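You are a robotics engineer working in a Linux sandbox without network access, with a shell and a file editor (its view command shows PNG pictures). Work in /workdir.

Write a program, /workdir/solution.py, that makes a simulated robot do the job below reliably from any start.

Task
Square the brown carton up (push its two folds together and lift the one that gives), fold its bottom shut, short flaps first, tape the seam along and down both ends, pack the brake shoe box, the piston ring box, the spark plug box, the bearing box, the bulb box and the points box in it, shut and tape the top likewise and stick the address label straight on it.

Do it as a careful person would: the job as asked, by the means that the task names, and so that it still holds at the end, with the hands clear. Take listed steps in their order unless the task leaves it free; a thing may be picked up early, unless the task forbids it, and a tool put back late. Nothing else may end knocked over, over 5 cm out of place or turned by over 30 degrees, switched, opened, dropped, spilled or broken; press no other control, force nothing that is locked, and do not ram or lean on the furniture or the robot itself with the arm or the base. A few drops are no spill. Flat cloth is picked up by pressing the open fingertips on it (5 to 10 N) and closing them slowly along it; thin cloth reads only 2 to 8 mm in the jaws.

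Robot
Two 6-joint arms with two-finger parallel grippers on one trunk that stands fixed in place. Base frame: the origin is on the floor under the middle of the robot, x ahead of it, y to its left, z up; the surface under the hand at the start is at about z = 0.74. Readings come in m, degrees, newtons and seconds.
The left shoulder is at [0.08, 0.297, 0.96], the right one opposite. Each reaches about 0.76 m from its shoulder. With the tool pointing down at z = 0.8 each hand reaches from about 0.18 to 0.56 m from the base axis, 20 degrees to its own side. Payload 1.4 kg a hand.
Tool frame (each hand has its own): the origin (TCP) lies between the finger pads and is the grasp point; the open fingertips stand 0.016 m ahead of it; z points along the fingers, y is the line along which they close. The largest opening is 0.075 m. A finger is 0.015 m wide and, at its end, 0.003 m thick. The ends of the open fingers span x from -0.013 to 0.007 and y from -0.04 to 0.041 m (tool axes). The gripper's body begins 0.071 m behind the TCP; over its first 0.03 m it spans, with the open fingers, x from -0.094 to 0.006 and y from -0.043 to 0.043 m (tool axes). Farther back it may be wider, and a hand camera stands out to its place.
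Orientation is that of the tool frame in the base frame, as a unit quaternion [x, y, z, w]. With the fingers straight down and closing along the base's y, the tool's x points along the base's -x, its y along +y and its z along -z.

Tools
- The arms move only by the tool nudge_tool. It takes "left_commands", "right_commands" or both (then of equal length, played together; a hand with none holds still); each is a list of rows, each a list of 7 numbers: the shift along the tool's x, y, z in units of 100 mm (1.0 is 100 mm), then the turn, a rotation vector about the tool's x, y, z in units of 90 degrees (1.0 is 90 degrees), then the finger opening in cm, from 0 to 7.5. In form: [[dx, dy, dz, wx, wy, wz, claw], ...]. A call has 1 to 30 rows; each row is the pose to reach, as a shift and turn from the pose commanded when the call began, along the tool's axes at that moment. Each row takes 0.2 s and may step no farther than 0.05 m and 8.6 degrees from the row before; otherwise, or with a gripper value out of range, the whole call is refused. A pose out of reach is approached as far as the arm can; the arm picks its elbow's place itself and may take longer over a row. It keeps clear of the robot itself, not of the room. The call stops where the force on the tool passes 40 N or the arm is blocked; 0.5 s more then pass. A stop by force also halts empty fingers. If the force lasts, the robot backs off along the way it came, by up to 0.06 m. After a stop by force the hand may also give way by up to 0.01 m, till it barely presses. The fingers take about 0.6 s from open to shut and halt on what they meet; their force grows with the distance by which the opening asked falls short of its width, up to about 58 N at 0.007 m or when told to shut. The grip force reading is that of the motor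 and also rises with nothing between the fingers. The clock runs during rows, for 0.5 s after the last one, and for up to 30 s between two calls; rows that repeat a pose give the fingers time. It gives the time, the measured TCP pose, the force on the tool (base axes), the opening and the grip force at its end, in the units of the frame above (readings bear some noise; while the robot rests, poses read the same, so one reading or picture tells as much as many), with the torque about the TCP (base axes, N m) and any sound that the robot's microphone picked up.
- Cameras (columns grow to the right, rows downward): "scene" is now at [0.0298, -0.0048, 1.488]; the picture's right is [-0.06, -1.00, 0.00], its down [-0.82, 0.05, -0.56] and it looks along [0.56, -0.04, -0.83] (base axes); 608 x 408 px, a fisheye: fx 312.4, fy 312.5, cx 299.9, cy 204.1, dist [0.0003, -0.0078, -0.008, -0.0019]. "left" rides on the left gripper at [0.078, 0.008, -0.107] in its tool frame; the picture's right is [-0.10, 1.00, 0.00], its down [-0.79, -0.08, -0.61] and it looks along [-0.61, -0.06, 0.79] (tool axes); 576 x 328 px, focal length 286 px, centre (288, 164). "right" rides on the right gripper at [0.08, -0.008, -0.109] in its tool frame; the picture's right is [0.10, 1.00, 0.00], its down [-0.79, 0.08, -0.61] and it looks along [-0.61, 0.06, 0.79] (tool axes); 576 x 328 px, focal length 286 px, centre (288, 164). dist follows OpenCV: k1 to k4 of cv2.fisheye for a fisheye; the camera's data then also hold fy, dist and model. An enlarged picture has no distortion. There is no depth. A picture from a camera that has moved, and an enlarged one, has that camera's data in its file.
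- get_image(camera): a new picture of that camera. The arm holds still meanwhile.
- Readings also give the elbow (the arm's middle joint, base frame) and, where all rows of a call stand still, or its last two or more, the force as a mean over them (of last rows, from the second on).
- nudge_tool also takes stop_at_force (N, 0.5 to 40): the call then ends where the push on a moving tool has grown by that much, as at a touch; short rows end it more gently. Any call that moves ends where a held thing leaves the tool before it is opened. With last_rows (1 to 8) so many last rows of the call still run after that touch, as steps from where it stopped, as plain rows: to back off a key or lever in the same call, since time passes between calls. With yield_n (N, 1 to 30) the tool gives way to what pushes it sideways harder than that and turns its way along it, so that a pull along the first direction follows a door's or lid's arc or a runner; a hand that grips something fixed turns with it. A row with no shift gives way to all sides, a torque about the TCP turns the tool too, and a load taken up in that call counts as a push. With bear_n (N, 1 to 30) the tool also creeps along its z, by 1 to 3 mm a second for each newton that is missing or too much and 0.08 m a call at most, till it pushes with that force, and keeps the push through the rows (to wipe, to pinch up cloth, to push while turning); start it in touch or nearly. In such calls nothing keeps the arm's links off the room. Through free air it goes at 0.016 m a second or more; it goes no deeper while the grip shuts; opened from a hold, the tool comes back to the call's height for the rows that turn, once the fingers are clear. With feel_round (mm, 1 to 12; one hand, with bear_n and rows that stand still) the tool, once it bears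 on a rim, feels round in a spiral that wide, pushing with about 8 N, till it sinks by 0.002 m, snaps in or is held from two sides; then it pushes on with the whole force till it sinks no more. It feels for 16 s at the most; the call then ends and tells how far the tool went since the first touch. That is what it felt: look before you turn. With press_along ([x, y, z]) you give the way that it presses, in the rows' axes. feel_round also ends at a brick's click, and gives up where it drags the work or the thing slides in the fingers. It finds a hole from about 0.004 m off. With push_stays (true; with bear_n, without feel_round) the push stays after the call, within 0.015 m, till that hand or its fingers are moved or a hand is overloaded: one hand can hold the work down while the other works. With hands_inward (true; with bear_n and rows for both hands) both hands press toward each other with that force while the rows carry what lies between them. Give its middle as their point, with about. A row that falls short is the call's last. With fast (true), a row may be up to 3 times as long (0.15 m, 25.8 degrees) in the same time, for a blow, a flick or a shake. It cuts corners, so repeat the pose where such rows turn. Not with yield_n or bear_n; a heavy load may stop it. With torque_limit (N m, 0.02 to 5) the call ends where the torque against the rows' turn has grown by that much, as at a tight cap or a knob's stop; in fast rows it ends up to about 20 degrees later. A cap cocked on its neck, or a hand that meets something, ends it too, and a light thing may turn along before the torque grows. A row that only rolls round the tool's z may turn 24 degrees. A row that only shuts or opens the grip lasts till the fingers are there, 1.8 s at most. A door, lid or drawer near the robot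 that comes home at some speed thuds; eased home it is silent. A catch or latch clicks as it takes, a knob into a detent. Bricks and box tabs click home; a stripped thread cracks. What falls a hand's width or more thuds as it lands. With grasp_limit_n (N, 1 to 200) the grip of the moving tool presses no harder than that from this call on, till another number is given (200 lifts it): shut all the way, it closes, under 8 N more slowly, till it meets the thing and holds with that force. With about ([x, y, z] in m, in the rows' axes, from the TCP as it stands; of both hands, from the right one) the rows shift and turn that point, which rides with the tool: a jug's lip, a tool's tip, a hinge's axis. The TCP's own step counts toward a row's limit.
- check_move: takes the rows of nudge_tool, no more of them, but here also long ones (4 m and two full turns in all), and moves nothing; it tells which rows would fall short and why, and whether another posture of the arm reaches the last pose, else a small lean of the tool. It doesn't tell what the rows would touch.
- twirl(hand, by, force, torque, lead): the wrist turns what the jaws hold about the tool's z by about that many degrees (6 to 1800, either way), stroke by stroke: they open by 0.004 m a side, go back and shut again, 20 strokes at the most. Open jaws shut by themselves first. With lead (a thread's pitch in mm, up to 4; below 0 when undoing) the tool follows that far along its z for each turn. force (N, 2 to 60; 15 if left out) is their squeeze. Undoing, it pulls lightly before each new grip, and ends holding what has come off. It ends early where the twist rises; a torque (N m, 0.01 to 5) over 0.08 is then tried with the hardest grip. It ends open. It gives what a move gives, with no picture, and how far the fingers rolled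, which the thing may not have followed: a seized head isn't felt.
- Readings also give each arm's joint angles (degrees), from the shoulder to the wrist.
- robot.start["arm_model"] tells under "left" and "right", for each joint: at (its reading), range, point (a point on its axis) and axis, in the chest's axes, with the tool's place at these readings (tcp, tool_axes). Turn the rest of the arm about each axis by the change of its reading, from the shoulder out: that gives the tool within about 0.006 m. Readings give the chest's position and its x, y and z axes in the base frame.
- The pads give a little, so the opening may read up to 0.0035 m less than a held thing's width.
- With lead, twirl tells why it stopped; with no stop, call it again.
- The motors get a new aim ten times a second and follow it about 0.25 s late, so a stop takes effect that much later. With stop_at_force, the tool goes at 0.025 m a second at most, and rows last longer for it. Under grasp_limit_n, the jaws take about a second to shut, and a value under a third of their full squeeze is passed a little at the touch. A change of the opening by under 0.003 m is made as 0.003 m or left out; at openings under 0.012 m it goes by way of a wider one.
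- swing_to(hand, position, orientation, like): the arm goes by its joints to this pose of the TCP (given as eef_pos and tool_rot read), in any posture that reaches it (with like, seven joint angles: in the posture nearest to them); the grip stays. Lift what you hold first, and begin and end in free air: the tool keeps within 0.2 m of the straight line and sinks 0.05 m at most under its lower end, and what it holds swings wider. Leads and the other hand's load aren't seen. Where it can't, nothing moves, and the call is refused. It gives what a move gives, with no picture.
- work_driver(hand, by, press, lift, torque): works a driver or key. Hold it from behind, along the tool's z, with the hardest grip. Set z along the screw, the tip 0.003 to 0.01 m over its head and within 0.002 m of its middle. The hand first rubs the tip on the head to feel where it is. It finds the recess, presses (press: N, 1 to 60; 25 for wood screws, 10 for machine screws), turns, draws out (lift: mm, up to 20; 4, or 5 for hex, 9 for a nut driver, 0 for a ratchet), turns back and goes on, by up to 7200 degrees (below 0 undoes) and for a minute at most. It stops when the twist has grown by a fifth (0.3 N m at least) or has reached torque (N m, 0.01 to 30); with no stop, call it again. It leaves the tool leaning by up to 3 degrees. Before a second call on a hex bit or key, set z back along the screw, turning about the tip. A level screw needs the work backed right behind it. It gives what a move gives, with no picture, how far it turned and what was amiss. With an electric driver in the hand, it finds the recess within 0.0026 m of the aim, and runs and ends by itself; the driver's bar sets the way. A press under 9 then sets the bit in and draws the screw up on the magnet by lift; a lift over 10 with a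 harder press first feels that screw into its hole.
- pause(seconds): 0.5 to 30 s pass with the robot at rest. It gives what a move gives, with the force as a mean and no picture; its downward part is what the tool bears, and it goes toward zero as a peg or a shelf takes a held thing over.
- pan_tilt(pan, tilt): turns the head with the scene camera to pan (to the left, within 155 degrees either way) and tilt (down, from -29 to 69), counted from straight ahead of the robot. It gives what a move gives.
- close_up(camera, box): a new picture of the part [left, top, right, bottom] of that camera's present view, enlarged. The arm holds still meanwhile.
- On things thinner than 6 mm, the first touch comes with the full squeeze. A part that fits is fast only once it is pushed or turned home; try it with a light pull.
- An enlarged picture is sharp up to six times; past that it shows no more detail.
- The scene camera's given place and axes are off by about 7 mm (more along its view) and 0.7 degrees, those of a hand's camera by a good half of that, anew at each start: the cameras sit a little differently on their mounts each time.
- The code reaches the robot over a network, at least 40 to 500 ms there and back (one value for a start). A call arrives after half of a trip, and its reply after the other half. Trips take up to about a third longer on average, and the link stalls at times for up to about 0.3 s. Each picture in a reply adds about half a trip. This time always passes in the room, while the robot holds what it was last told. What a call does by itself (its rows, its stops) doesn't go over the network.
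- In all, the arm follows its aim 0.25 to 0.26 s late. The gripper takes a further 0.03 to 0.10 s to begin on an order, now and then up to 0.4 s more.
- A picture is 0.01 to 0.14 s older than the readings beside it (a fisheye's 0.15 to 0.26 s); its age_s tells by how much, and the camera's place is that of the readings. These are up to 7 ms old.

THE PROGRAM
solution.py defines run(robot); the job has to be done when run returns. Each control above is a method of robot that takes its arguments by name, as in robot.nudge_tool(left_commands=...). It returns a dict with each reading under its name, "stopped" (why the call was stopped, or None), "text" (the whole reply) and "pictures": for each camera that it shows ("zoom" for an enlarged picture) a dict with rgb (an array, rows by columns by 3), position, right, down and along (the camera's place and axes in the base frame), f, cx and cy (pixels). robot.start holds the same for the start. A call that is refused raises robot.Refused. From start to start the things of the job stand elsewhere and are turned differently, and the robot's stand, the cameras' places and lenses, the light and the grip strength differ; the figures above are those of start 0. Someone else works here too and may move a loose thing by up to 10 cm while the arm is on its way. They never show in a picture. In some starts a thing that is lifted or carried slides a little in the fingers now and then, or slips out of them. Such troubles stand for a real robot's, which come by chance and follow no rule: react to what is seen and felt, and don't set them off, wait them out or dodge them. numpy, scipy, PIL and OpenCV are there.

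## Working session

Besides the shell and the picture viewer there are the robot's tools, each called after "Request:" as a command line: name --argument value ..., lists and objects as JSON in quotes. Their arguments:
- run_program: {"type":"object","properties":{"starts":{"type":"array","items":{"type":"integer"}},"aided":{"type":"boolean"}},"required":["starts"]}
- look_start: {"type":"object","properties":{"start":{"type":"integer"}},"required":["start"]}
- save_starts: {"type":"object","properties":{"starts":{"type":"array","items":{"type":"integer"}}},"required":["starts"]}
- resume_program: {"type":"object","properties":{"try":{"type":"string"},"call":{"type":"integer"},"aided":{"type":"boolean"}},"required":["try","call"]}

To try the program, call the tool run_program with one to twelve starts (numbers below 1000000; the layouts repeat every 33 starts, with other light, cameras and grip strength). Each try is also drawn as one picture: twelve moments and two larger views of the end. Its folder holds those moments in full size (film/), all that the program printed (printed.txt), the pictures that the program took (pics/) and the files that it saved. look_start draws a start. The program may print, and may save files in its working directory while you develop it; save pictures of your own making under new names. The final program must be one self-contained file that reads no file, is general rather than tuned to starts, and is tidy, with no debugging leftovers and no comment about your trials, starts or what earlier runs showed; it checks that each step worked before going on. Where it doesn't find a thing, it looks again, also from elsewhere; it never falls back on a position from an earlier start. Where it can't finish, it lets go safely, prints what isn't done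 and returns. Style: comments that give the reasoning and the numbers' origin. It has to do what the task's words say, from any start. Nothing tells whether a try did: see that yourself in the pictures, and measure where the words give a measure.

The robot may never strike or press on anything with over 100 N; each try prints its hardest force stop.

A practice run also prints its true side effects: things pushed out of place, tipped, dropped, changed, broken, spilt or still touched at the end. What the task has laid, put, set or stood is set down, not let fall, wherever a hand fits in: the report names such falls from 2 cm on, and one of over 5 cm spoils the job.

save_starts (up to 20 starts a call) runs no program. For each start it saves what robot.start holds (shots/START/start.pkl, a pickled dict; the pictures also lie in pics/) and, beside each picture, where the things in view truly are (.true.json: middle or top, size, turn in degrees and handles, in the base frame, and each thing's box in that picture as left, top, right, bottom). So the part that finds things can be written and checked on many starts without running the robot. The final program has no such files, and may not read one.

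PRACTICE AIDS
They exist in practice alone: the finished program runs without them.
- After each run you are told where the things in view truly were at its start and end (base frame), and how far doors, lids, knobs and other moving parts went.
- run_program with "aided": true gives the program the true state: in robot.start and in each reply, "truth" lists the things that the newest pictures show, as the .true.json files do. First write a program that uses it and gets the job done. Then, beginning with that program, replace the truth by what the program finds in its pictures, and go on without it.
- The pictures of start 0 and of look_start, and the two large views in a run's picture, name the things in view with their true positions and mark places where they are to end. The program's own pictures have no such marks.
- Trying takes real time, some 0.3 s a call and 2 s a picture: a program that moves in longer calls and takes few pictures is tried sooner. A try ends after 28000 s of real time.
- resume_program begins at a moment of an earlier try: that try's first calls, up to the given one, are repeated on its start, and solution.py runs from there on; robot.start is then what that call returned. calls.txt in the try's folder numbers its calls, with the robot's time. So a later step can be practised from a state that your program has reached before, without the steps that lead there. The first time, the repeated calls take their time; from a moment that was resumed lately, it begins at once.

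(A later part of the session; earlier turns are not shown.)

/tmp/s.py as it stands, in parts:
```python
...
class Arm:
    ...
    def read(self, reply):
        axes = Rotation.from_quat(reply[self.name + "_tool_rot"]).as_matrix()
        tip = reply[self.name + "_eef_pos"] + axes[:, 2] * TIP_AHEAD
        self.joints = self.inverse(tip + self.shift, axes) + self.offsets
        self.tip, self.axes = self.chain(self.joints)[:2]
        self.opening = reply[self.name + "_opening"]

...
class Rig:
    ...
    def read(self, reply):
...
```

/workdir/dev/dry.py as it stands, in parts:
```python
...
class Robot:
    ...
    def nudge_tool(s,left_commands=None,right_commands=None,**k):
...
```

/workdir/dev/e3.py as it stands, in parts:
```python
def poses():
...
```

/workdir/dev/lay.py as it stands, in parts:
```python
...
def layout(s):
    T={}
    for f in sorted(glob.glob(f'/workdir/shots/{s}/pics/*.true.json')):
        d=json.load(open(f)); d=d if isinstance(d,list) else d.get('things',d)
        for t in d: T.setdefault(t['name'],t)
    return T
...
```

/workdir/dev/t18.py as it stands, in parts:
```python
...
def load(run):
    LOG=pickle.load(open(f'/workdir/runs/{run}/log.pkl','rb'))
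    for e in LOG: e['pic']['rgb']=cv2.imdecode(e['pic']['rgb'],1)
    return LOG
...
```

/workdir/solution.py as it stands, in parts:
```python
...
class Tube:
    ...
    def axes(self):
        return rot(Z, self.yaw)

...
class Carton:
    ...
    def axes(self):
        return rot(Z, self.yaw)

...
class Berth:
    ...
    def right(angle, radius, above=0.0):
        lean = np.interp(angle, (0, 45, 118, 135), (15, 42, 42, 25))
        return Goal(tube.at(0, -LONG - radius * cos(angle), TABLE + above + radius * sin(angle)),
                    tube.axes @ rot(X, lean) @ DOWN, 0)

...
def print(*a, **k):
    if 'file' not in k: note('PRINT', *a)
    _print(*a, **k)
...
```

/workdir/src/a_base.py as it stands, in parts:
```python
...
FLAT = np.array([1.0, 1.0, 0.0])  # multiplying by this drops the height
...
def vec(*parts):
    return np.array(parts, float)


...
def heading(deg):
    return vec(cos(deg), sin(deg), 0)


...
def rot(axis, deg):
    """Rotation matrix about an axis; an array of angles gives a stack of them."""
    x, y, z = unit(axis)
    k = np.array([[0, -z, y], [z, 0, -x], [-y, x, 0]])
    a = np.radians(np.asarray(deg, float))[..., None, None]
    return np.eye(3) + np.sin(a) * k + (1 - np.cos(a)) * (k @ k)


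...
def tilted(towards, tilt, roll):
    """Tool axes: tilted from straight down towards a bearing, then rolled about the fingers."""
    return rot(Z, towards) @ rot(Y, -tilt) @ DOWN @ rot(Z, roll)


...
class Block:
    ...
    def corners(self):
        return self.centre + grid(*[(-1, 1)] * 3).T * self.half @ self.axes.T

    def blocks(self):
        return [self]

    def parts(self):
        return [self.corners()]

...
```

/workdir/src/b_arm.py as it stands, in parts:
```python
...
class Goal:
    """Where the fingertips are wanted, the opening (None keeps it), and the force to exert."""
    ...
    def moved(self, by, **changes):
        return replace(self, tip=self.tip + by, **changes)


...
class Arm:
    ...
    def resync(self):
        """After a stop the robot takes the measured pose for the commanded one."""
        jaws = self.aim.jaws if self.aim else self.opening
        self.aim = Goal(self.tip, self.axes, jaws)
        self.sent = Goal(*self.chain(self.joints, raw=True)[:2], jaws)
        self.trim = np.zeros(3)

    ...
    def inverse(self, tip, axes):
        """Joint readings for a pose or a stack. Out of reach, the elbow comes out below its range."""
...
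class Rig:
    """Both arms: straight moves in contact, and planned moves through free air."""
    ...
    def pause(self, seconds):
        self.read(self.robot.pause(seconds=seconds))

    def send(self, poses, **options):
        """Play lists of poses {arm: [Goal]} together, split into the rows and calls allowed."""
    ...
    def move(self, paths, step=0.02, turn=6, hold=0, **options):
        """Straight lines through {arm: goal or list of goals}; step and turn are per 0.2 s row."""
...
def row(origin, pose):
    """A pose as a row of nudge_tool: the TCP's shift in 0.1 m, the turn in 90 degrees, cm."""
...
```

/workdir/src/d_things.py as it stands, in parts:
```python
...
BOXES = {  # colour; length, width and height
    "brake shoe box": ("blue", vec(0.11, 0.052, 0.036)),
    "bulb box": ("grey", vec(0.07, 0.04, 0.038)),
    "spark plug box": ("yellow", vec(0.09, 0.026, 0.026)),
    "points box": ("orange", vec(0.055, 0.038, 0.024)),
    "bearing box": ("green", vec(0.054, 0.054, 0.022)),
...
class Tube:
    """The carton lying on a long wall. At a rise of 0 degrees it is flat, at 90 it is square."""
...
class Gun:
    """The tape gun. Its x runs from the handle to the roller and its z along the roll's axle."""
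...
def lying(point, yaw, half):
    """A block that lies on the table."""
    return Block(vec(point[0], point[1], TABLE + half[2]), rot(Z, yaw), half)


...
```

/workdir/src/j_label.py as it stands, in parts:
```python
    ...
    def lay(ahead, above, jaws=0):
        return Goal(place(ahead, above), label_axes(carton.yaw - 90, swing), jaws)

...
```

```bash
cd /workdir; cat dev/dry.py dev/lay.py dev/base.py; ls runs | tail -5; ls runs/049_start6 | head -60; cat runs/049_start6/printed.txt
```

```text
exec(open('base.py').read())
from lay import layout
import traceback
STIFFNESS=STIFFNESS*1e6
def quat(R): return Rotation.from_matrix(R).as_quat()
class Robot:
    class Refused(Exception): pass
    def __init__(s):
        s.P={'left':(vec(.2994,.2535,.9553),DOWN,.075),'right':(vec(.272,-.022,.956),DOWN,.075)}; s.t=0; s.calls=0; s.pics=0; s.start=s.reply(); s.hook=None
    def reply(s):
        r=dict(stopped=None,text='',t=s.t)
        for h,(p,R,o) in s.P.items(): r[h+'_eef_pos']=p; r[h+'_tool_rot']=quat(R); r[h+'_opening']=o
        return r
    def pause(s,seconds): s.t+=seconds; return s.reply()
    def nudge_tool(s,left_commands=None,right_commands=None,**k):
        C={h:np.array(c) for h,c in(('left',left_commands),('right',right_commands)) if c}; P0=dict(s.P); s.calls+=1
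        for i in range(len(next(iter(C.values())))):
            for h,c in C.items():
                p,R,_=P0[h]; n=(p+R@c[i,:3]*.1,R@turned(c[i,3:6]*90),c[i,6]/100)
                assert norm(n[0]-s.P[h][0])<.05 and norm(turn_between(n[1],s.P[h][1]))<8.6,(h,i,norm(n[0]-s.P[h][0]))
                s.P[h]=n[:2]+(max(n[2],W.get(h,0)),)
            s.t+=.2; s.hook(C)
        s.t+=.7; return s.reply()
W={}
class FakeEyes:
    def __init__(s,rig): s.head={'position':vec(.03,0,1.488)}; s.edge,s.wall=EDGE,WALLY; s.card=lying((EDGE+.6,WALLY+.55),0,vec(.1,.2,.17))
    def seek(s,what,f,*a): robot.pics+=1; return f(*a)
    def balance(s): return True
    def room(s): return True
    def carton(s,g,o=()): return g[0] if bench.carton else TUBE
    def gun(s,near): return bench.gun or GUN
    def held_gun(s,a,h): return h
    def label(s,near,h,size=0): return LABEL
    def boxes(s,names,c): return {n:BX[n] for n in names}
    def box(s,n,g,c): robot.pics+=1; return g
    def bare(s,k): return lambda p:p[:,1].max()<WALLY+1.08
    def fingertip(s,arm):
        robot.pics+=1
        class V:
            def remount(s,m): pass
            def project(s,t): return vec(0,0)
            def scale(s,t): return 1
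        return V(),vec(0,0)
Eyes=FakeEyes
_tb,_tg,_rel,_sv,_cal,_cb,_db=take_box,take_gun,release,Arm.solve,calibrate,carry_box,draw_box
def take_box(b,arm,name,g):
    gr=b.rig.grip
    def grip(a,o,f=200): W[a.name]=2*b.boxes[name].half[1]-.002; gr(a,o,f)
    b.rig.grip=grip
    try: return _tb(b,arm,name,g)
    finally: del b.rig.grip
def take_gun(b,*a):
    gr=b.rig.grip
    def grip(a,o,f=200): W[a.name]=.022; gr(a,o,f)
    b.rig.grip=grip
    try: return _tg(b,*a)
    finally: del b.rig.grip
def release(b,arm,o): W.pop(arm.name,0); _rel(b,arm,o)
def calibrate(b):
    _cal(b)
    for a in b.arms: a.calibrate(np.zeros(6),np.zeros(3))
def carry_box(b,arm,name,g,t): NOTE.append('%s:%s>%.2f,%.2f'%(arm.name[0],name[:3],*t.centre[:2])); _cb(b,arm,name,g,t)
def draw_box(b,name): NOTE.append('DRAW '+name[:3]); _db(b,name)
_tt=touch_table
def touch_table(b,a,x):
    r=_tt(b,a,x)
    if not r: NOTE.append('notouch')
    return r
def solve(s,tip,axes):
    q=_sv(s,tip,axes); t,a=s.chain(q)[:2]; l=norm(turn_between(a,axes))
    if l>M.get('lean',(2,))[0]: M['lean']=(round(l),s.name,tip.round(2).tolist(),'miss %.0f'%(norm(t-tip)*1e3))
    return q
Arm.solve=solve
def hook(C):
    S={}
    for a in bench.arms:
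        p,R,o=robot.P[a.name]; S[a]=a.spheres(a.inverse(p+R[:,2]*.016,R),round(o,3))
    G={'arms':apart(S[bench.left],S[bench.right]).min()}
    for a in bench.arms:
        if a.name in C:
            for n,t in [('wall',bench.fixtures[0])]+list(zip(('card','feeder'),bench.fixtures[1:]))+[(n[:3],b) for n,b in bench.boxes.items()]+[('gun',b) for b in (bench.gun.blocks() if bench.gun else [])]:
                G[a.name[0]+n]=min(G.get(a.name[0]+n,9),t.gap(S[a]).min())
    for n,g in G.items():
        if g<M.get(n,.004 if n!='arms' else .01): M[n]=round(g,3)
STAND=json.load(open('stands.json'))
quiet=os.environ.get('Q'); last=int(os.environ.get('N',99))
for st in map(int,sys.argv[1:]):
    T=layout(st); EDGE,WALLY=STAND[str(st)]; t=T.get('brown carton')
    if t: TUBE=Tube(vec(*t['centre'][:2],0),t['yaw']+90,0)
    else: TUBE=Tube(vec(EDGE+.18,WALLY+.56,0),0,0)
    t=T.get('red tape gun',dict(centre=[EDGE+.212,WALLY+.225],yaw=5)); GUN=Gun(vec(*t['centre'][:2],Gun.HEIGHT),rot(Z,t['yaw']))
    t=T.get('address label',dict(centre=[EDGE+.29,WALLY+.1,.815],yaw=-90)); LABEL=Block(vec(*t['centre']),rot(Z,t['yaw']+90),LABEL_HALF)
    BX={n:lying(T[n]['centre'],T[n]['yaw'],BOXES[n][1]/2) for n in BOXES}
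    robot=Robot(); robot.hook=hook; bench=Bench(robot); W.clear(); print('== start',st,EDGE,WALLY)
    for what,step in STEPS[:last]:
        M={}; NOTE=[]; t0=time.time()
        try: step(bench)
        except Trouble as e: print('  ',what,'TROUBLE',e,NOTE); break
        if step is not make_room: M={k:v for k,v in M.items() if not (step in(tape,return_gun) and k=='rgun' and v>-.006)}
        if not quiet or M or NOTE: print('  ',what,'t=%d calls=%d pics=%d cpu %.0f'%(robot.t,robot.calls,robot.pics,time.time()-t0) if not quiet else '',{k:(v if k=='lean' else float(v)) for k,v in M.items()},*NOTE)
import json,glob,numpy as np
def layout(s):
    T={}
    for f in sorted(glob.glob(f'/workdir/shots/{s}/pics/*.true.json')):
        d=json.load(open(f)); d=d if isinstance(d,list) else d.get('things',d)
        for t in d: T.setdefault(t['name'],t)
    return T
if __name__=='__main__':
    import pprint
    T=layout(0); 
    for n in T: print(n,{k:v for k,v in T[n].items() if k!='name'})
import glob,pickle,sys,time,json,os
SRC=[f for f in sorted(glob.glob('/workdir/src/[a-w]_*.py'))]
exec(compile(''.join(open(f).read() for f in SRC),'SRC','exec'))
np.set_printoptions(precision=3,suppress=True,linewidth=200)
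def loadpic(f):
    d=json.load(open(f[:-4]+'.json')); d={k:(np.array(v) if isinstance(v,list) else v) for k,v in d.items()}; d['rgb']=cv2.imread(f)[...,::-1].copy(); return d
def resample(pics,point,size,head):
    """what close_up would give, made from pictures taken from the same place"""
    al=unit(point-head['position']); r=unit(np.cross(head['down'],al)); dn=np.cross(al,r); f=304/np.tan(size/2/norm(point-head['position']))
    u,v=np.meshgrid(np.arange(608)+.5-304,np.arange(608)+.5-304); rays=u[...,None]*r+v[...,None]*dn+f*al; out=np.full((608,608,3),90,np.uint8)
    for p in sorted(pics,key=lambda p:p['f']):
        x,y,z=(rays@p[k] for k in('right','down','along'))
        if p.get('model')=='fisheye':
            q=np.hypot(x,y); t=np.arctan2(q,z); k=p['dist']; t=t*(1+k[0]*t**2+k[1]*t**4+k[2]*t**6+k[3]*t**8); x,y=x*t/q,y*t/q
        else: x,y=x/z,y/z
        mx,my=(p['cx']-.5+p['f']*x).astype('f4'),(p['cy']-.5+p['f']*y).astype('f4'); H,W=p['rgb'].shape[:2]; ok=(mx>0)&(mx<W-1)&(my>0)&(my<H-1)
        out[ok]=cv2.remap(p['rgb'],mx,my,cv2.INTER_LINEAR)[ok]
    return dict(rgb=out,position=head['position'],right=r,down=dn,along=al,f=f,cx=304,cy=304)
class OffEyes(Eyes):
    def __init__(s,pics,head): s.pics,s.head=pics,head; s.mount,s.cast=np.zeros(6),np.zeros(2); s.views=[]
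    def view(s,point,size,shrink=2):
        v=View(resample(s.pics,point,size,s.head),s.mount,s.cast,shrink); s.views.append(v); return v
def overlay(v,parts,size=None):
    im=cv2.resize(v.picture['rgb'],v.shape[::-1],interpolation=cv2.INTER_AREA)[...,::-1].copy()
    im[v.hidden]=im[v.hidden]//2+np.uint8([60,0,0]); cv2.drawContours(im,cv2.findContours(v.draw(parts),0,1)[0],-1,(0,255,0)); return im if size is None else cv2.resize(im,(size,size))
047_start6
048_start0
048_start20
048_start4
049_start6
calls.txt
ck00.pkl
ck01.pkl
eyes.pkl
film
film.png
log.txt
o006_carton.jpg
o007_gun.jpg
o008_label.jpg
o057_carton.jpg
o058_gun.jpg
o059_label.jpg
pics
printed.txt
solution.py
stopped in row 7 (left hand): the force on the tool passed its limit at 40 N (the readings are from after the stop); the commanded pose is now the measured one; trying again
stopped in row 7 (left hand): the force on the tool passed its limit at 40 N (the readings are from after the stop); the commanded pose is now the measured one; trying again
stopped in row 8 (left hand): the force on the tool passed its limit at 40 N (the readings are from after the stop); the commanded pose is now the measured one; trying again
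a pose was out of reach; trying again
the bearing box is not to be seen; trying again
the bearing box is not to be seen; trying again
the bearing box is not to be seen; trying again
calls 220 t 348.1 real 419
Traceback (most recent call last):
  File "solution.py", line 2192, in run
    try: _run(Proxy(robot))
         ~~~~^^^^^^^^^^^^^^
  File "solution.py", line 2076, in run
    bench.attempt(step)
    ~~~~~~~~~~~~~^^^^^^
  File "solution.py", line 1122, in attempt
    return action(self, *args)
  File "solution.py", line 2179, in g
    return step(b)
  File "solution.py", line 1443, in make_room
    tidy(bench, list(BOXES), zone, packing_place(bench))
    ~~~~^^^^^^^^^^^^^^^^^^^^^^^^^^^^^^^^^^^^^^^^^^^^^^^^
  File "solution.py", line 1416, in tidy
    if not well_placed(bench, name, bench.boxes[name], zone, carton)]
                                    ~~~~~~~~~~~^^^^^^
KeyError: 'bearing box'
```

View /workdir/runs/049_start6/film.png

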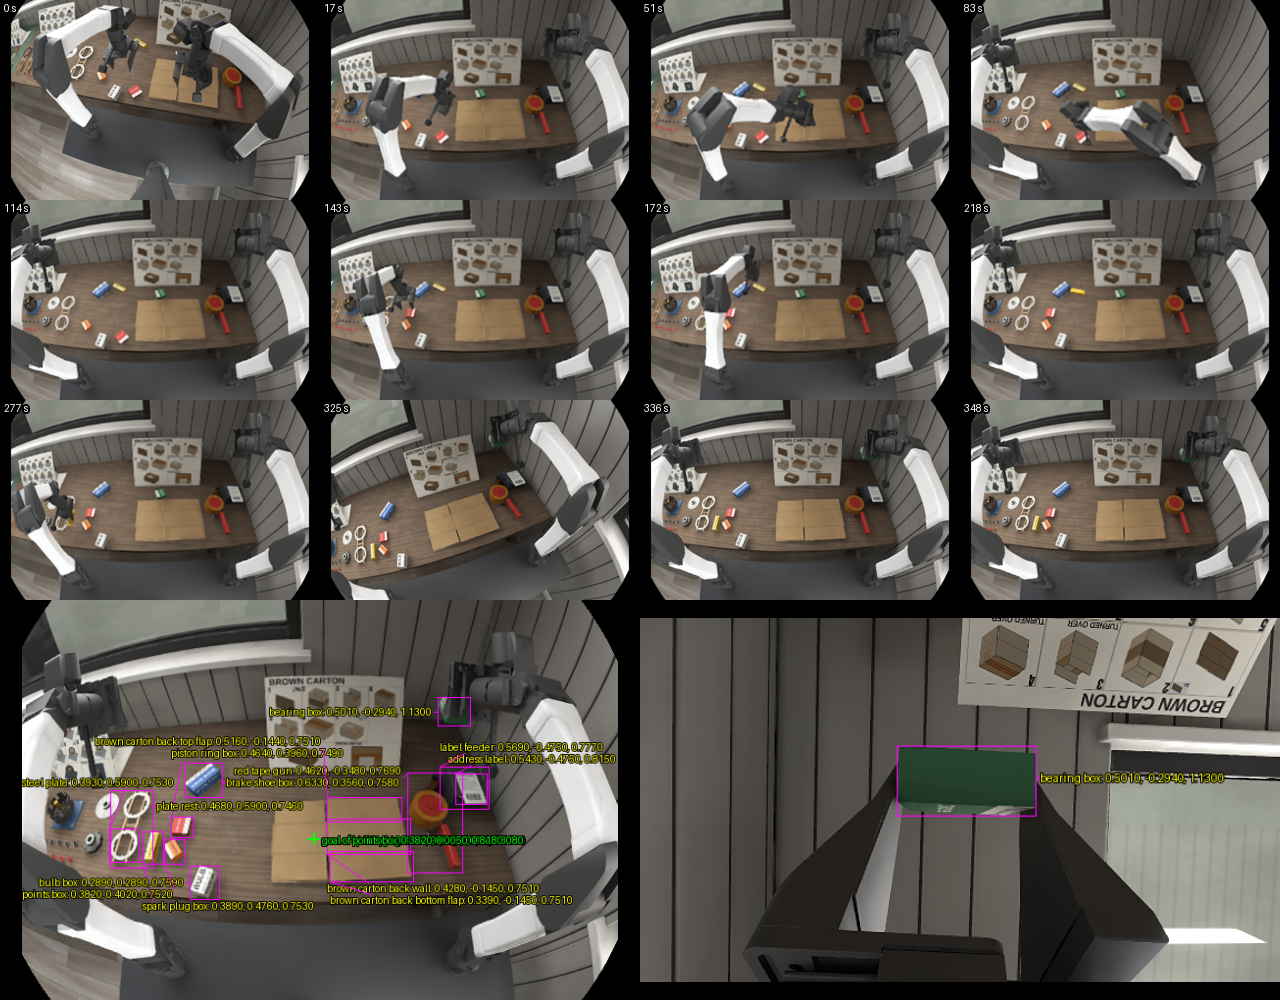

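```bash
cd /workdir/dev; cat > t28.py <<'E'
exec(open('base.py').read())
from lay import layout
STAND=json.load(open('stands.json'))
W,H=330,200
im=np.full((H*7,W*5,3),255,np.uint8)
COL={'blue':(255,0,0),'grey':(120,120,120),'yellow':(0,200,220),'orange':(0,120,255),'green':(0,150,0),'red':(0,0,220)}
for st in range(33):
    T=layout(st); E,Wl=STAND[str(st)]; o=vec(st%5*W,st//5*H)
    def px(p): p=np.asarray(p); return np.rint(o+np.stack([(0.8-p[...,1])*225,(0.95-p[...,0])*225],-1)).astype(np.int32)
    cv2.rectangle(im,px([E,.8]).tolist(),px([E+.7,Wl]).tolist(),(200,200,200))
    cv2.putText(im,str(st),(o+[3,15]).astype(int).tolist(),0,.5,(0,0,0))
    for y in(.3,-.3): cv2.circle(im,px([.06,y]).tolist(),3,(0,0,0),-1); cv2.ellipse(im,px([.06,y]).tolist(),(int(.5*225),)*2,0,200,340,(230,200,200)); cv2.ellipse(im,px([.06,y]).tolist(),(int(.6*225),)*2,0,200,340,(200,200,230))
    for n,t in T.items():
        if n in BOXES: cv2.fillConvexPoly(im,cv2.convexHull(px(lying(t['centre'],t['yaw'],BOXES[n][1]/2).corners())),COL[BOXES[n][0]])
        elif n=='brown carton': cv2.polylines(im,[cv2.convexHull(px(Tube(vec(*t['centre'][:2],0),t['yaw']+90,0).parts()[0]))],True,(60,110,160))
        elif n=='red tape gun':
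            for b in Gun(vec(*t['centre']),rot(Z,t['yaw'])).blocks(): cv2.polylines(im,[cv2.convexHull(px(b.corners()))],True,(0,0,255))
        elif not n.startswith('brown') and 'centre' in t and 'size' in t and not n.startswith('goal'):
            cv2.polylines(im,[cv2.convexHull(px(lying(t['centre'],t.get('yaw',0),vec(*t['size'])/2).corners()))],True,(150,150,150))
cv2.imwrite('/workdir/v/lay.png',im)
E
python t28.py
```

```text
(no output)
```

View /workdir/v/lay.png

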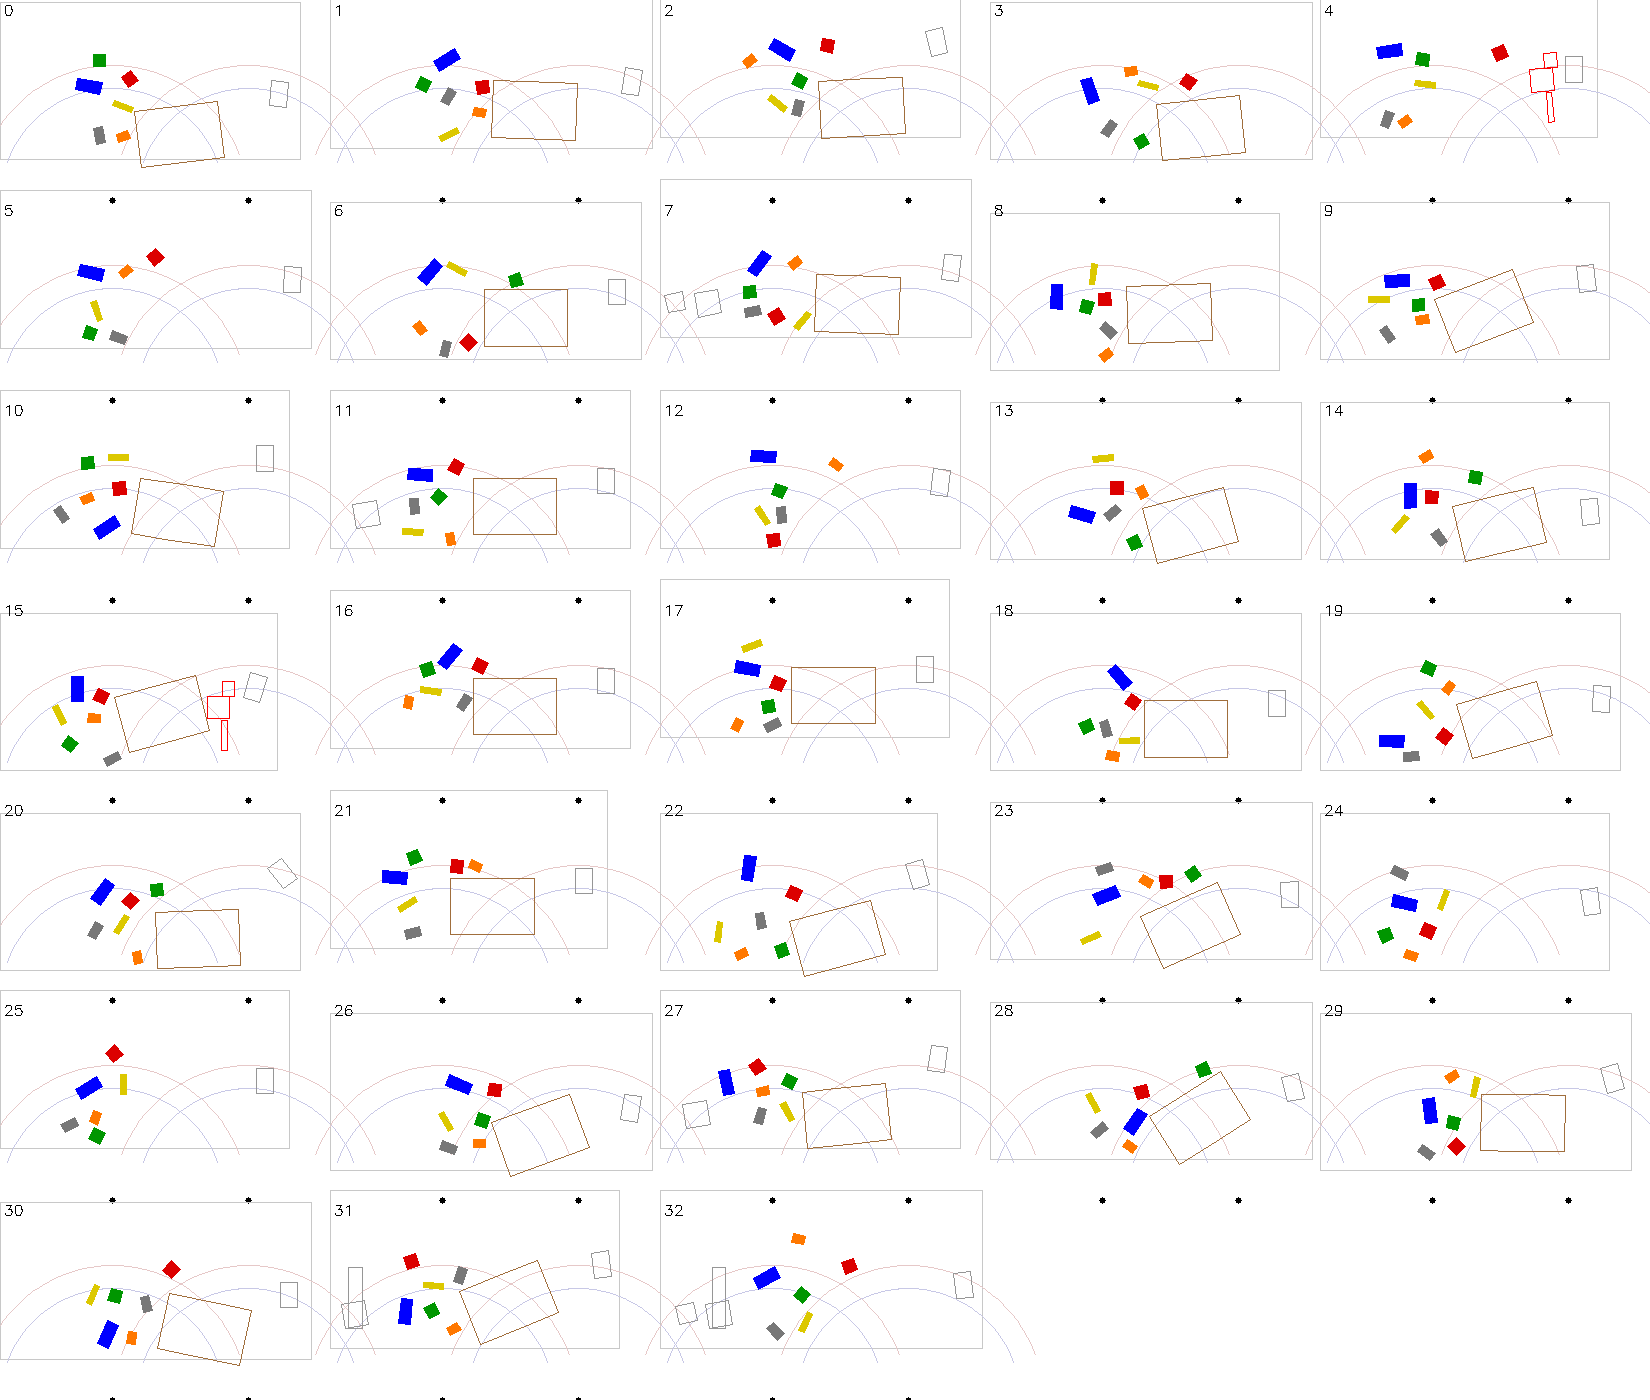

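```bash
cd /workdir/dev; sed -n 170,180p ../runs/049_start6/calls.txt | cut -c1-300; cat > e7.py <<'E'
def run(robot):
    rig=Rig(robot)
    for arm in rig.arms:
        for towards,tilt,roll,z in ((0,0,0,.76),(0,30,0,.76),(0,48,0,.755),(-40,45,0,.82),(0,65,90,.76),(20,57,-30,.755)):
            out=[]
            for elbow in (14,18,22,26,30,34,38):
                ax=tilted(towards*arm.side,tilt,roll); rs=np.arange(.3,.8,.0002)
                tips=arm.base*FLAT+z*Z+rs[:,None]*heading(towards*arm.side)
                q=arm.inverse(tips,ax); k=np.argmin(abs(q[:,2]-elbow))
                r=robot.check_move(**{arm.name+'_commands':[row(arm.sent,Goal(tips[k],ax,.05))]})
                out.append((elbow,round(rs[k],3),r['text'][:150].replace('\n',' ')))
            print(arm.name,towards,tilt,roll,z); [print('   ',*o) for o in out]
        break
E
cat ../src/a_base.py ../src/b_arm.py e7.py > ../solution.py
```

```text
170 299.5 s nudge_tool
171 300.6 s nudge_tool
172 302.3 s nudge_tool
173 303.4 s nudge_tool
174 306.5 s nudge_tool
175 308.4 s nudge_tool
176 312.2 s nudge_tool
177 313.1 s nudge_tool
178 319.7 s nudge_tool
179 319.9 s close_up
180 320.2 s close_up
```

Request:
run_program --starts '[6]'

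```text
start 6: the program ran to its end; ended at 8 s after 42 calls; force stops 0; side effects: none; picture: runs/050_start6/film.png
truly, at the start (base frame, m): brown carton middle [0.428, 0.005, 0.742], turned -90.0 degrees; brake shoe box middle [0.633, 0.356, 0.758], turned 139.0 degrees; brown carton inside top [0.383, 0.005, 0.818], turned -90.0 degrees; piston ring box middle [0.319, 0.185, 0.749], turned -45.0 degrees; spark plug box middle [0.647, 0.238, 0.753], turned -120.0 degrees; bearing box middle [0.596, -0.023, 0.751], turned -162.0 degrees; bulb box middle [0.289, 0.289, 0.759], turned -14.0 degrees; points box middle [0.382, 0.402, 0.752], turned -140.0 degrees; address label middle [0.543, -0.475, 0.815], turned -90.0 degrees; brown carton back bottom flap middle [0.339, -0.145, 0.751], turned to 0.0 degrees (shut 90.0, open 0.0); brown carton front bottom flap middle [0.339, 0.005, 0.742], turned to 0.0 degrees (shut 90.0, open 0.0); brown carton left bottom flap middle [0.343, 0.04, 0.748], turned to 0.0 degrees (shut 90.0, open 0.0); brown carton left wall middle [0.428, 0.04, 0.748], turned to 2.0 degrees (shut 90.0, open 0.0); brown carton back wall middle [0.428, -0.145, 0.751], turned to 178.0 degrees (shut 90.0, open 0.0); brown carton left top flap middle [0.513, 0.04, 0.748], turned to 0.0 degrees (shut 90.0, open 0.0); brown carton front top flap middle [0.517, 0.005, 0.742], turned to 0.0 degrees (shut 90.0, open 0.0)
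truly, at the end (base frame, m): brown carton middle [0.428, 0.005, 0.742], turned -90.0 degrees; brake shoe box middle [0.633, 0.356, 0.758], turned 139.0 degrees; brown carton inside top [0.383, 0.005, 0.818], turned -90.0 degrees; piston ring box middle [0.319, 0.185, 0.749], turned -45.0 degrees; spark plug box middle [0.647, 0.238, 0.753], turned -120.0 degrees; bearing box middle [0.596, -0.023, 0.751], turned -162.0 degrees; bulb box middle [0.289, 0.289, 0.759], turned -14.0 degrees; points box middle [0.382, 0.402, 0.752], turned -140.0 degrees; address label middle [0.543, -0.475, 0.815], turned -90.0 degrees; brown carton back bottom flap middle [0.339, -0.145, 0.751], turned to 0.0 degrees (shut 90.0, open 0.0); brown carton front bottom flap middle [0.339, 0.005, 0.742], turned to 0.0 degrees (shut 90.0, open 0.0); brown carton left bottom flap middle [0.343, 0.04, 0.748], turned to 0.0 degrees (shut 90.0, open 0.0); brown carton left wall middle [0.428, 0.04, 0.748], turned to 2.0 degrees (shut 90.0, open 0.0); brown carton back wall middle [0.428, -0.145, 0.751], turned to 178.0 degrees (shut 90.0, open 0.0); brown carton left top flap middle [0.513, 0.04, 0.748], turned to 0.0 degrees (shut 90.0, open 0.0); brown carton front top flap middle [0.517, 0.005, 0.742], turned to 0.0 degrees (shut 90.0, open 0.0)
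truly, parts that move: brown carton back bottom flap turns from 90 (shut) to 0 (open) degrees: 0 at the start, 0 to 0 on the way, 0 at the end; brown carton front bottom flap turns from 90 (shut) to 0 (open) degrees: 0 at the start, 0 to 0 on the way, 0 at the end; brown carton left bottom flap turns from 90 (shut) to 0 (open) degrees: 0 at the start, 0 to 0 on the way, 0 at the end; brown carton left wall turns from 90 (shut) to 0 (open) degrees: 2 at the start, 2 to 2 on the way, 2 at the end; brown carton back wall turns from 90 (shut) to 0 (open) degrees: 178 at the start, 178 to 178 on the way, 178 at the end; brown carton left top flap turns from 90 (shut) to 0 (open) degrees: 0 at the start, 0 to 0 on the way, 0 at the end; brown carton front top flap turns from 90 (shut) to 0 (open) degrees: 0 at the start, 0 to 0 on the way, 0 at the end
left 0 0 0 0.76
    14 0.489 every row is in reach
    18 0.489 every row is in reach
    22 0.488 every row is in reach
    26 0.486 every row is in reach
    30 0.484 every row is in reach
    34 0.481 every row is in reach
    38 0.478 every row is in reach
left 0 30 0 0.76
    14 0.624 every row is in reach
    18 0.624 every row is in reach
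    22 0.623 every row is in reach
    26 0.621 every row is in reach
    30 0.619 every row is in reach
    34 0.616 every row is in reach
    38 0.613 every row is in reach
left 0 48 0 0.755
    14 0.697 every row is in reach
    18 0.697 every row is in reach
    22 0.696 every row is in reach
    26 0.694 every row is in reach
    30 0.692 every row is in reach
    34 0.689 every row is in reach
    38 0.686 every row is in reach
left -40 45 0 0.82
    14 0.681 every row is in reach
    18 0.681 every row is in reach
    22 0.68 every row is in reach
    26 0.678 every row is in reach
    30 0.676 every row is in reach
    34 0.673 every row is in reach
    38 0.67 every row is in reach
left 0 65 90 0.76
    14 0.759 every row is in reach
    18 0.758 every row is in reach
    22 0.757 every row is in reach
    26 0.756 every row is in reach
    30 0.753 every row is in reach
    34 0.75 every row is in reach
    38 0.747 every row is in reach
left 20 57 -30 0.755
    14 0.729 every row is in reach
    18 0.729 every row is in reach
    22 0.728 every row is in reach
    26 0.726 every row is in reach
    30 0.724 every row is in reach
    34 0.721 every row is in reach
    38 0.717 every row is in reach
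```

```bash
cd /workdir/dev; cat > e7.py <<'E'
import re
def run(robot):
    rig=Rig(robot)
    def probe(tag):
        o=[]
        for arm in rig.arms:
            for towards,tilt,z in ((0,30,.76),(0,110,1.3)):
                ax=tilted(towards,tilt,0); rs=np.arange(.3,.9,.0002)
                tips=arm.base*FLAT+z*Z+rs[:,None]*heading(towards)
                q=arm.inverse(tips,ax); k=np.argmin(abs(q[:,2]-13.8))
                r=robot.check_move(**{arm.name+'_commands':[row(arm.sent,Goal(tips[k]+.04*X,ax,.05))]})
                o.append(re.findall(r'short by ([\d.]+)',r['text'])[:1])
        print(tag,o,[((a.tip-a.sent.tip)*1e3).round() for a in rig.arms])
    probe('start')
    rig.move({a:Goal(vec(.45,.3*a.side,1.1),tilted(0,30,0),0) for a in rig.arms}); probe('moved')
    rig.pause(1); probe('pause'); robot.pan_tilt(pan=10,tilt=50); probe('pan')
    rig.move({rig.left:Goal(vec(.5,.28,.8),tilted(0,20,0),0)}); probe('left only')
    try: rig.move({rig.left:Goal(vec(.5,.28,.7),tilted(0,20,0),0)},stop_at_force=8)
    except Trouble as e: print(e)
    probe('stop_at_force')
    rig.move({a:Goal(vec(.45,.3*a.side,1.0),tilted(0,30,0),0) for a in rig.arms}); probe('moved')
    rig.move({rig.left:Goal(vec(.5,.28,.76),tilted(0,20,0),0)})
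    try: rig.move({rig.left:Goal(vec(.5,.28,.7),tilted(0,20,0),0,-60*Z)})
    except Trouble as e: print(e)
    probe('40N')
    rig.right.resync(); probe('right resynced')
    rig.move({a:Goal(vec(.45,.3*a.side,1.1),tilted(0,30,0),0) for a in rig.arms}); probe('moved')
    try: rig.send({rig.left:[Goal(vec(.8,.3,1.1),tilted(0,30,0),0)]})
    except Trouble as e: print(e)
    probe('out of reach')
E
cat ../src/a_base.py ../src/b_arm.py e7.py > ../solution.py
```

```text
(no output)
```

Request:
run_program --starts '[6]'

```text
start 6: the program ran to its end; ended at 39 s after 54 calls; force stops 1, the hardest at 43 N; side effects: none; picture: runs/051_start6/film.png
truly, at the start (base frame, m): brown carton middle [0.428, 0.005, 0.742], turned -90.0 degrees; brake shoe box middle [0.633, 0.356, 0.758], turned 139.0 degrees; brown carton inside top [0.383, 0.005, 0.818], turned -90.0 degrees; piston ring box middle [0.319, 0.185, 0.749], turned -45.0 degrees; spark plug box middle [0.647, 0.238, 0.753], turned -120.0 degrees; bearing box middle [0.596, -0.023, 0.751], turned -162.0 degrees; bulb box middle [0.289, 0.289, 0.759], turned -14.0 degrees; points box middle [0.382, 0.402, 0.752], turned -140.0 degrees; address label middle [0.543, -0.475, 0.815], turned -90.0 degrees; brown carton back bottom flap middle [0.339, -0.145, 0.751], turned to 0.0 degrees (shut 90.0, open 0.0); brown carton front bottom flap middle [0.339, 0.005, 0.742], turned to 0.0 degrees (shut 90.0, open 0.0); brown carton left bottom flap middle [0.343, 0.04, 0.748], turned to 0.0 degrees (shut 90.0, open 0.0); brown carton left wall middle [0.428, 0.04, 0.748], turned to 2.0 degrees (shut 90.0, open 0.0); brown carton back wall middle [0.428, -0.145, 0.751], turned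 to 178.0 degrees (shut 90.0, open 0.0); brown carton left top flap middle [0.513, 0.04, 0.748], turned to 0.0 degrees (shut 90.0, open 0.0); brown carton front top flap middle [0.517, 0.005, 0.742], turned to 0.0 degrees (shut 90.0, open 0.0)
truly, at the end (base frame, m): brown carton middle [0.428, 0.005, 0.742], turned -90.0 degrees; brake shoe box middle [0.633, 0.356, 0.758], turned 139.0 degrees; brown carton inside top [0.383, 0.005, 0.818], turned -90.0 degrees; piston ring box middle [0.319, 0.185, 0.749], turned -45.0 degrees; spark plug box middle [0.647, 0.238, 0.753], turned -120.0 degrees; bearing box middle [0.596, -0.023, 0.751], turned -162.0 degrees; bulb box middle [0.289, 0.289, 0.759], turned -14.0 degrees; points box middle [0.382, 0.402, 0.752], turned -140.0 degrees; address label middle [0.543, -0.475, 0.815], turned -90.0 degrees; red tape gun middle [0.462, -0.348, 0.769], turned 5.0 degrees; brown carton back wall middle [0.428, -0.145, 0.751], turned to 178.0 degrees (shut 90.0, open 0.0); label feeder middle [0.569, -0.475, 0.777], turned -90.0 degrees; brown carton back top flap middle [0.517, -0.145, 0.751], turned to 0.0 degrees (shut 90.0, open 0.0); brown carton back bottom flap middle [0.339, -0.145, 0.751], turned to 0.0 degrees (shut 90.0, open 0.0); brown carton left top flap middle [0.513, 0.04, 0.748], turned to 0.0 degrees (shut 90.0, open 0.0); brown carton left wall middle [0.428, 0.04, 0.748], turned to 2.0 degrees (shut 90.0, open 0.0)
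truly, parts that move: brown carton back bottom flap turns from 90 (shut) to 0 (open) degrees: 0 at the start, 0 to 0 on the way, 0 at the end; brown carton front bottom flap turns from 90 (shut) to 0 (open) degrees: 0 at the start, 0 to 0 on the way, 0 at the end; brown carton left bottom flap turns from 90 (shut) to 0 (open) degrees: 0 at the start, 0 to 0 on the way, 0 at the end; brown carton left wall turns from 90 (shut) to 0 (open) degrees: 2 at the start, 2 to 2 on the way, 2 at the end; brown carton back wall turns from 90 (shut) to 0 (open) degrees: 178 at the start, 178 to 178 on the way, 178 at the end; brown carton left top flap turns from 90 (shut) to 0 (open) degrees: 0 at the start, 0 to 0 on the way, 0 at the end; brown carton front top flap turns from 90 (shut) to 0 (open) degrees: 0 at the start, 0 to 0 on the way, 0 at the end; brown carton back top flap turns from 90 (shut) to 0 (open) degrees: 0 at the start, 0 to 0 on the way, 0 at the end
start [['0.073'], ['0.057'], ['0.076'], ['0.059']] [array([0., 0., 0.]), array([0., 0., 0.])]
moved [['0.074'], ['0.062'], ['0.074'], ['0.059']] [array([-0., -3.,  1.]), array([-6.,  1., -1.])]
pause [['0.074'], ['0.062'], ['0.074'], ['0.059']] [array([-0., -3.,  1.]), array([-6.,  1., -1.])]
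pan [['0.074'], ['0.062'], ['0.074'], ['0.059']] [array([-0., -3.,  1.]), array([-6.,  1., -1.])]
left only [['0.052'], ['0.058'], ['0.074'], ['0.059']] [array([-1.,  1.,  4.]), array([-6.,  1., -1.])]
stopped in row 5 (left hand): the force on the tool changed by as much as was asked; the commanded pose now lies on the row's line, as far along as the tool got
stop_at_force [['0.049'], ['0.056'], ['0.062'], ['0.051']] [array([0., 0., 0.]), array([-6.,  1., -1.])]
moved [['0.058'], ['0.052'], ['0.047'], ['0.045']] [array([ 1., -2., -8.]), array([-6.,  1., -2.])]
stopped in row 13 (left hand): the force on the tool passed its limit at 43 N (the readings are from after the stop); the commanded pose is now the measured one
40N [['0.05'], ['0.056'], ['0.047'], ['0.048']] [array([0., 0., 0.]), array([-6.,  2., -2.])]
right resynced [['0.05'], ['0.056'], ['0.058'], ['0.053']] [array([0., 0., 0.]), array([0., 0., 0.])]
moved [['0.072'], ['0.06'], ['0.076'], ['0.063']] [array([ 0., -3., -7.]), array([ 0., -1.,  1.])]
a pose was out of reach
out of reach [['0.111'], ['0.081'], ['0.076'], ['0.063']] [array([0., 0., 0.]), array([ 0., -1.,  1.])]
```

```bash
cd /workdir/dev; python - <<'E'
s=open('e7.py').read()
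a=s.index("                r=robot.check_move"); b=s.index("        print(tag")
s=s[:a]+'''                lo,hi=-.03,.05
                for _ in range(7):
                    m=(lo+hi)/2
                    r=robot.check_move(**{arm.name+'_commands':[row(arm.sent,Goal(tips[k]+m*X,ax,.05))]})
                    if 'every row' in r['text']: lo=m
                    else: hi=m
                o.append(round(m*1e3))
'''+s[b:]
s=s.replace("rig.pause(1); probe('pause'); robot.pan_tilt(pan=10,tilt=50); probe('pan')","rig.pause(1); robot.pan_tilt(pan=10,tilt=50); probe('pan')")
open('e7.py','w').write(s)
E
cat ../src/a_base.py ../src/b_arm.py e7.py > ../solution.py
```

```text
(no output)
```

Request:
run_program --starts '[6]'

```text
start 6: the program ran to its end; ended at 85 s after 290 calls; force stops 1, the hardest at 44 N; side effects: none; picture: runs/052_start6/film.png
truly, at the start (base frame, m): brown carton middle [0.428, 0.005, 0.742], turned -90.0 degrees; brake shoe box middle [0.633, 0.356, 0.758], turned 139.0 degrees; brown carton inside top [0.383, 0.005, 0.818], turned -90.0 degrees; piston ring box middle [0.319, 0.185, 0.749], turned -45.0 degrees; spark plug box middle [0.647, 0.238, 0.753], turned -120.0 degrees; bearing box middle [0.596, -0.023, 0.751], turned -162.0 degrees; bulb box middle [0.289, 0.289, 0.759], turned -14.0 degrees; points box middle [0.382, 0.402, 0.752], turned -140.0 degrees; address label middle [0.543, -0.475, 0.815], turned -90.0 degrees; brown carton back bottom flap middle [0.339, -0.145, 0.751], turned to 0.0 degrees (shut 90.0, open 0.0); brown carton front bottom flap middle [0.339, 0.005, 0.742], turned to 0.0 degrees (shut 90.0, open 0.0); brown carton left bottom flap middle [0.343, 0.04, 0.748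], turned to 0.0 degrees (shut 90.0, open 0.0); brown carton left wall middle [0.428, 0.04, 0.748], turned to 2.0 degrees (shut 90.0, open 0.0); brown carton back wall middle [0.428, -0.145, 0.751], turned to 178.0 degrees (shut 90.0, open 0.0); brown carton left top flap middle [0.513, 0.04, 0.748], turned to 0.0 degrees (shut 90.0, open 0.0); brown carton front top flap middle [0.517, 0.005, 0.742], turned to 0.0 degrees (shut 90.0, open 0.0)
truly, at the end (base frame, m): brown carton middle [0.428, 0.005, 0.742], turned -90.0 degrees; brake shoe box middle [0.633, 0.356, 0.758], turned 139.0 degrees; brown carton inside top [0.383, 0.005, 0.818], turned -90.0 degrees; piston ring box middle [0.319, 0.185, 0.749], turned -45.0 degrees; spark plug box middle [0.647, 0.238, 0.753], turned -120.0 degrees; bearing box middle [0.596, -0.023, 0.751], turned -162.0 degrees; bulb box middle [0.289, 0.289, 0.759], turned -14.0 degrees; points box middle [0.382, 0.402, 0.752], turned -140.0 degrees; address label middle [0.543, -0.475, 0.815], turned -90.0 degrees; red tape gun middle [0.462, -0.348, 0.769], turned 5.0 degrees; brown carton back wall middle [0.428, -0.145, 0.751], turned to 178.0 degrees (shut 90.0, open 0.0); brown carton back top flap middle [0.517, -0.145, 0.751], turned to 0.0 degrees (shut 90.0, open 0.0); label feeder middle [0.569, -0.475, 0.777], turned -90.0 degrees; brown carton back bottom flap middle [0.339, -0.145, 0.751], turned to 0.0 degrees (shut 90.0, open 0.0); brown carton left top flap middle [0.513, 0.04, 0.748], turned to 0.0 degrees (shut 90.0, open 0.0); brown carton left wall middle [0.428, 0.04, 0.748], turned to 2.0 degrees (shut 90.0, open 0.0)
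truly, parts that move: brown carton back bottom flap turns from 90 (shut) to 0 (open) degrees: 0 at the start, 0 to 0 on the way, 0 at the end; brown carton front bottom flap turns from 90 (shut) to 0 (open) degrees: 0 at the start, 0 to 0 on the way, 0 at the end; brown carton left bottom flap turns from 90 (shut) to 0 (open) degrees: 0 at the start, 0 to 0 on the way, 0 at the end; brown carton left wall turns from 90 (shut) to 0 (open) degrees: 2 at the start, 2 to 2 on the way, 2 at the end; brown carton back wall turns from 90 (shut) to 0 (open) degrees: 178 at the start, 178 to 178 on the way, 178 at the end; brown carton left top flap turns from 90 (shut) to 0 (open) degrees: 0 at the start, 0 to 0 on the way, 0 at the end; brown carton front top flap turns from 90 (shut) to 0 (open) degrees: 0 at the start, 0 to 0 on the way, 0 at the end; brown carton back top flap turns from 90 (shut) to 0 (open) degrees: 0 at the start, 0 to 0 on the way, 0 at the end
start [2, 2, 3, 2] [array([0., 0., 0.]), array([0., 0., 0.])]
moved [2, 2, 2, 3] [array([-1., -2.,  1.]), array([-6.,  1., -1.])]
pan [2, 2, 2, 3] [array([-1., -2.,  1.]), array([-6.,  1., -1.])]
left only [2, 2, 2, 3] [array([-2.,  1.,  3.]), array([-6.,  1., -1.])]
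stopped in row 5 (left hand): the force on the tool changed by as much as was asked; the commanded pose now lies on the row's line, as far along as the tool got
stop_at_force [2, 3, 9, 8] [array([0., 0., 0.]), array([-6.,  1., -1.])]
moved [3, 3, 9, 8] [array([ 0., -0., -9.]), array([-7.,  2., -3.])]
stopped in row 13 (left hand): the force on the tool passed its limit at 44 N (the readings are from after the stop); the commanded pose is now the measured one
40N [4, 4, 11, 6] [array([0., 0., 0.]), array([-7.,  2., -3.])]
right resynced [4, 4, 3, 3] [array([0., 0., 0.]), array([0., 0., 0.])]
moved [6, 4, 2, 3] [array([-2., -2., -7.]), array([0., 0., 1.])]
a pose was out of reach
out of reach [3, 4, 2, 3] [array([0., 0., 0.]), array([0., 0., 1.])]
```

```bash
cd /workdir/dev; python - <<'E'
s=open('e7.py').read()
s=s[:s.index("    probe('start')")]+'''    def raw(arm,poses):
        r=rig.read(robot.nudge_tool(**{arm.name+'_commands':[row(arm.sent,p) for p in poses]})); print(r['text'].split('\\n')[0][:400],[l for l in r['text'].split('\\n')[1:] if 'reach' in l]); arm.sent=poses[-1]
    rig.move({a:Goal(vec(.65,.3*a.side,.95),tilted(0,30,0),0) for a in rig.arms}); probe('moved')
    L=rig.left; g=L.sent
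    raw(L,[g.moved(d*X) for d in (.0,.02,.04,.02,0,-.03,-.06)]); probe('brief')
    g=L.sent
    raw(L,[g.moved(d*X) for d in (.03,.06,.09,.1)]); probe('last out, not resynced'); L.resync(); probe('resynced')
    for a in rig.arms:
        g=Goal(vec(.48,.3*a.side,1.1),tilted(0,45,0),0); t=time.time()
        r=rig.read(robot.swing_to(hand=a.name,position=(g.tip-g.axes[:,2]*.016).tolist(),orientation=Rotation.from_matrix(g.axes).as_quat().tolist())); a.sent=a.aim=g; print(r['t'],r['text'][:200]); probe('swung')
    for a in rig.arms:
        g=a.sent.moved(.02*Z)
        r=rig.read(robot.swing_to(hand=a.name,position=(g.tip-g.axes[:,2]*.016).tolist(),orientation=Rotation.from_matrix(g.axes).as_quat().tolist())); a.sent=a.aim=g; print(r['t']); probe('swung')
import time
'''
open('e7.py','w').write(s)
E
cat ../src/a_base.py ../src/b_arm.py e7.py > ../solution.py
```

```text
(no output)
```

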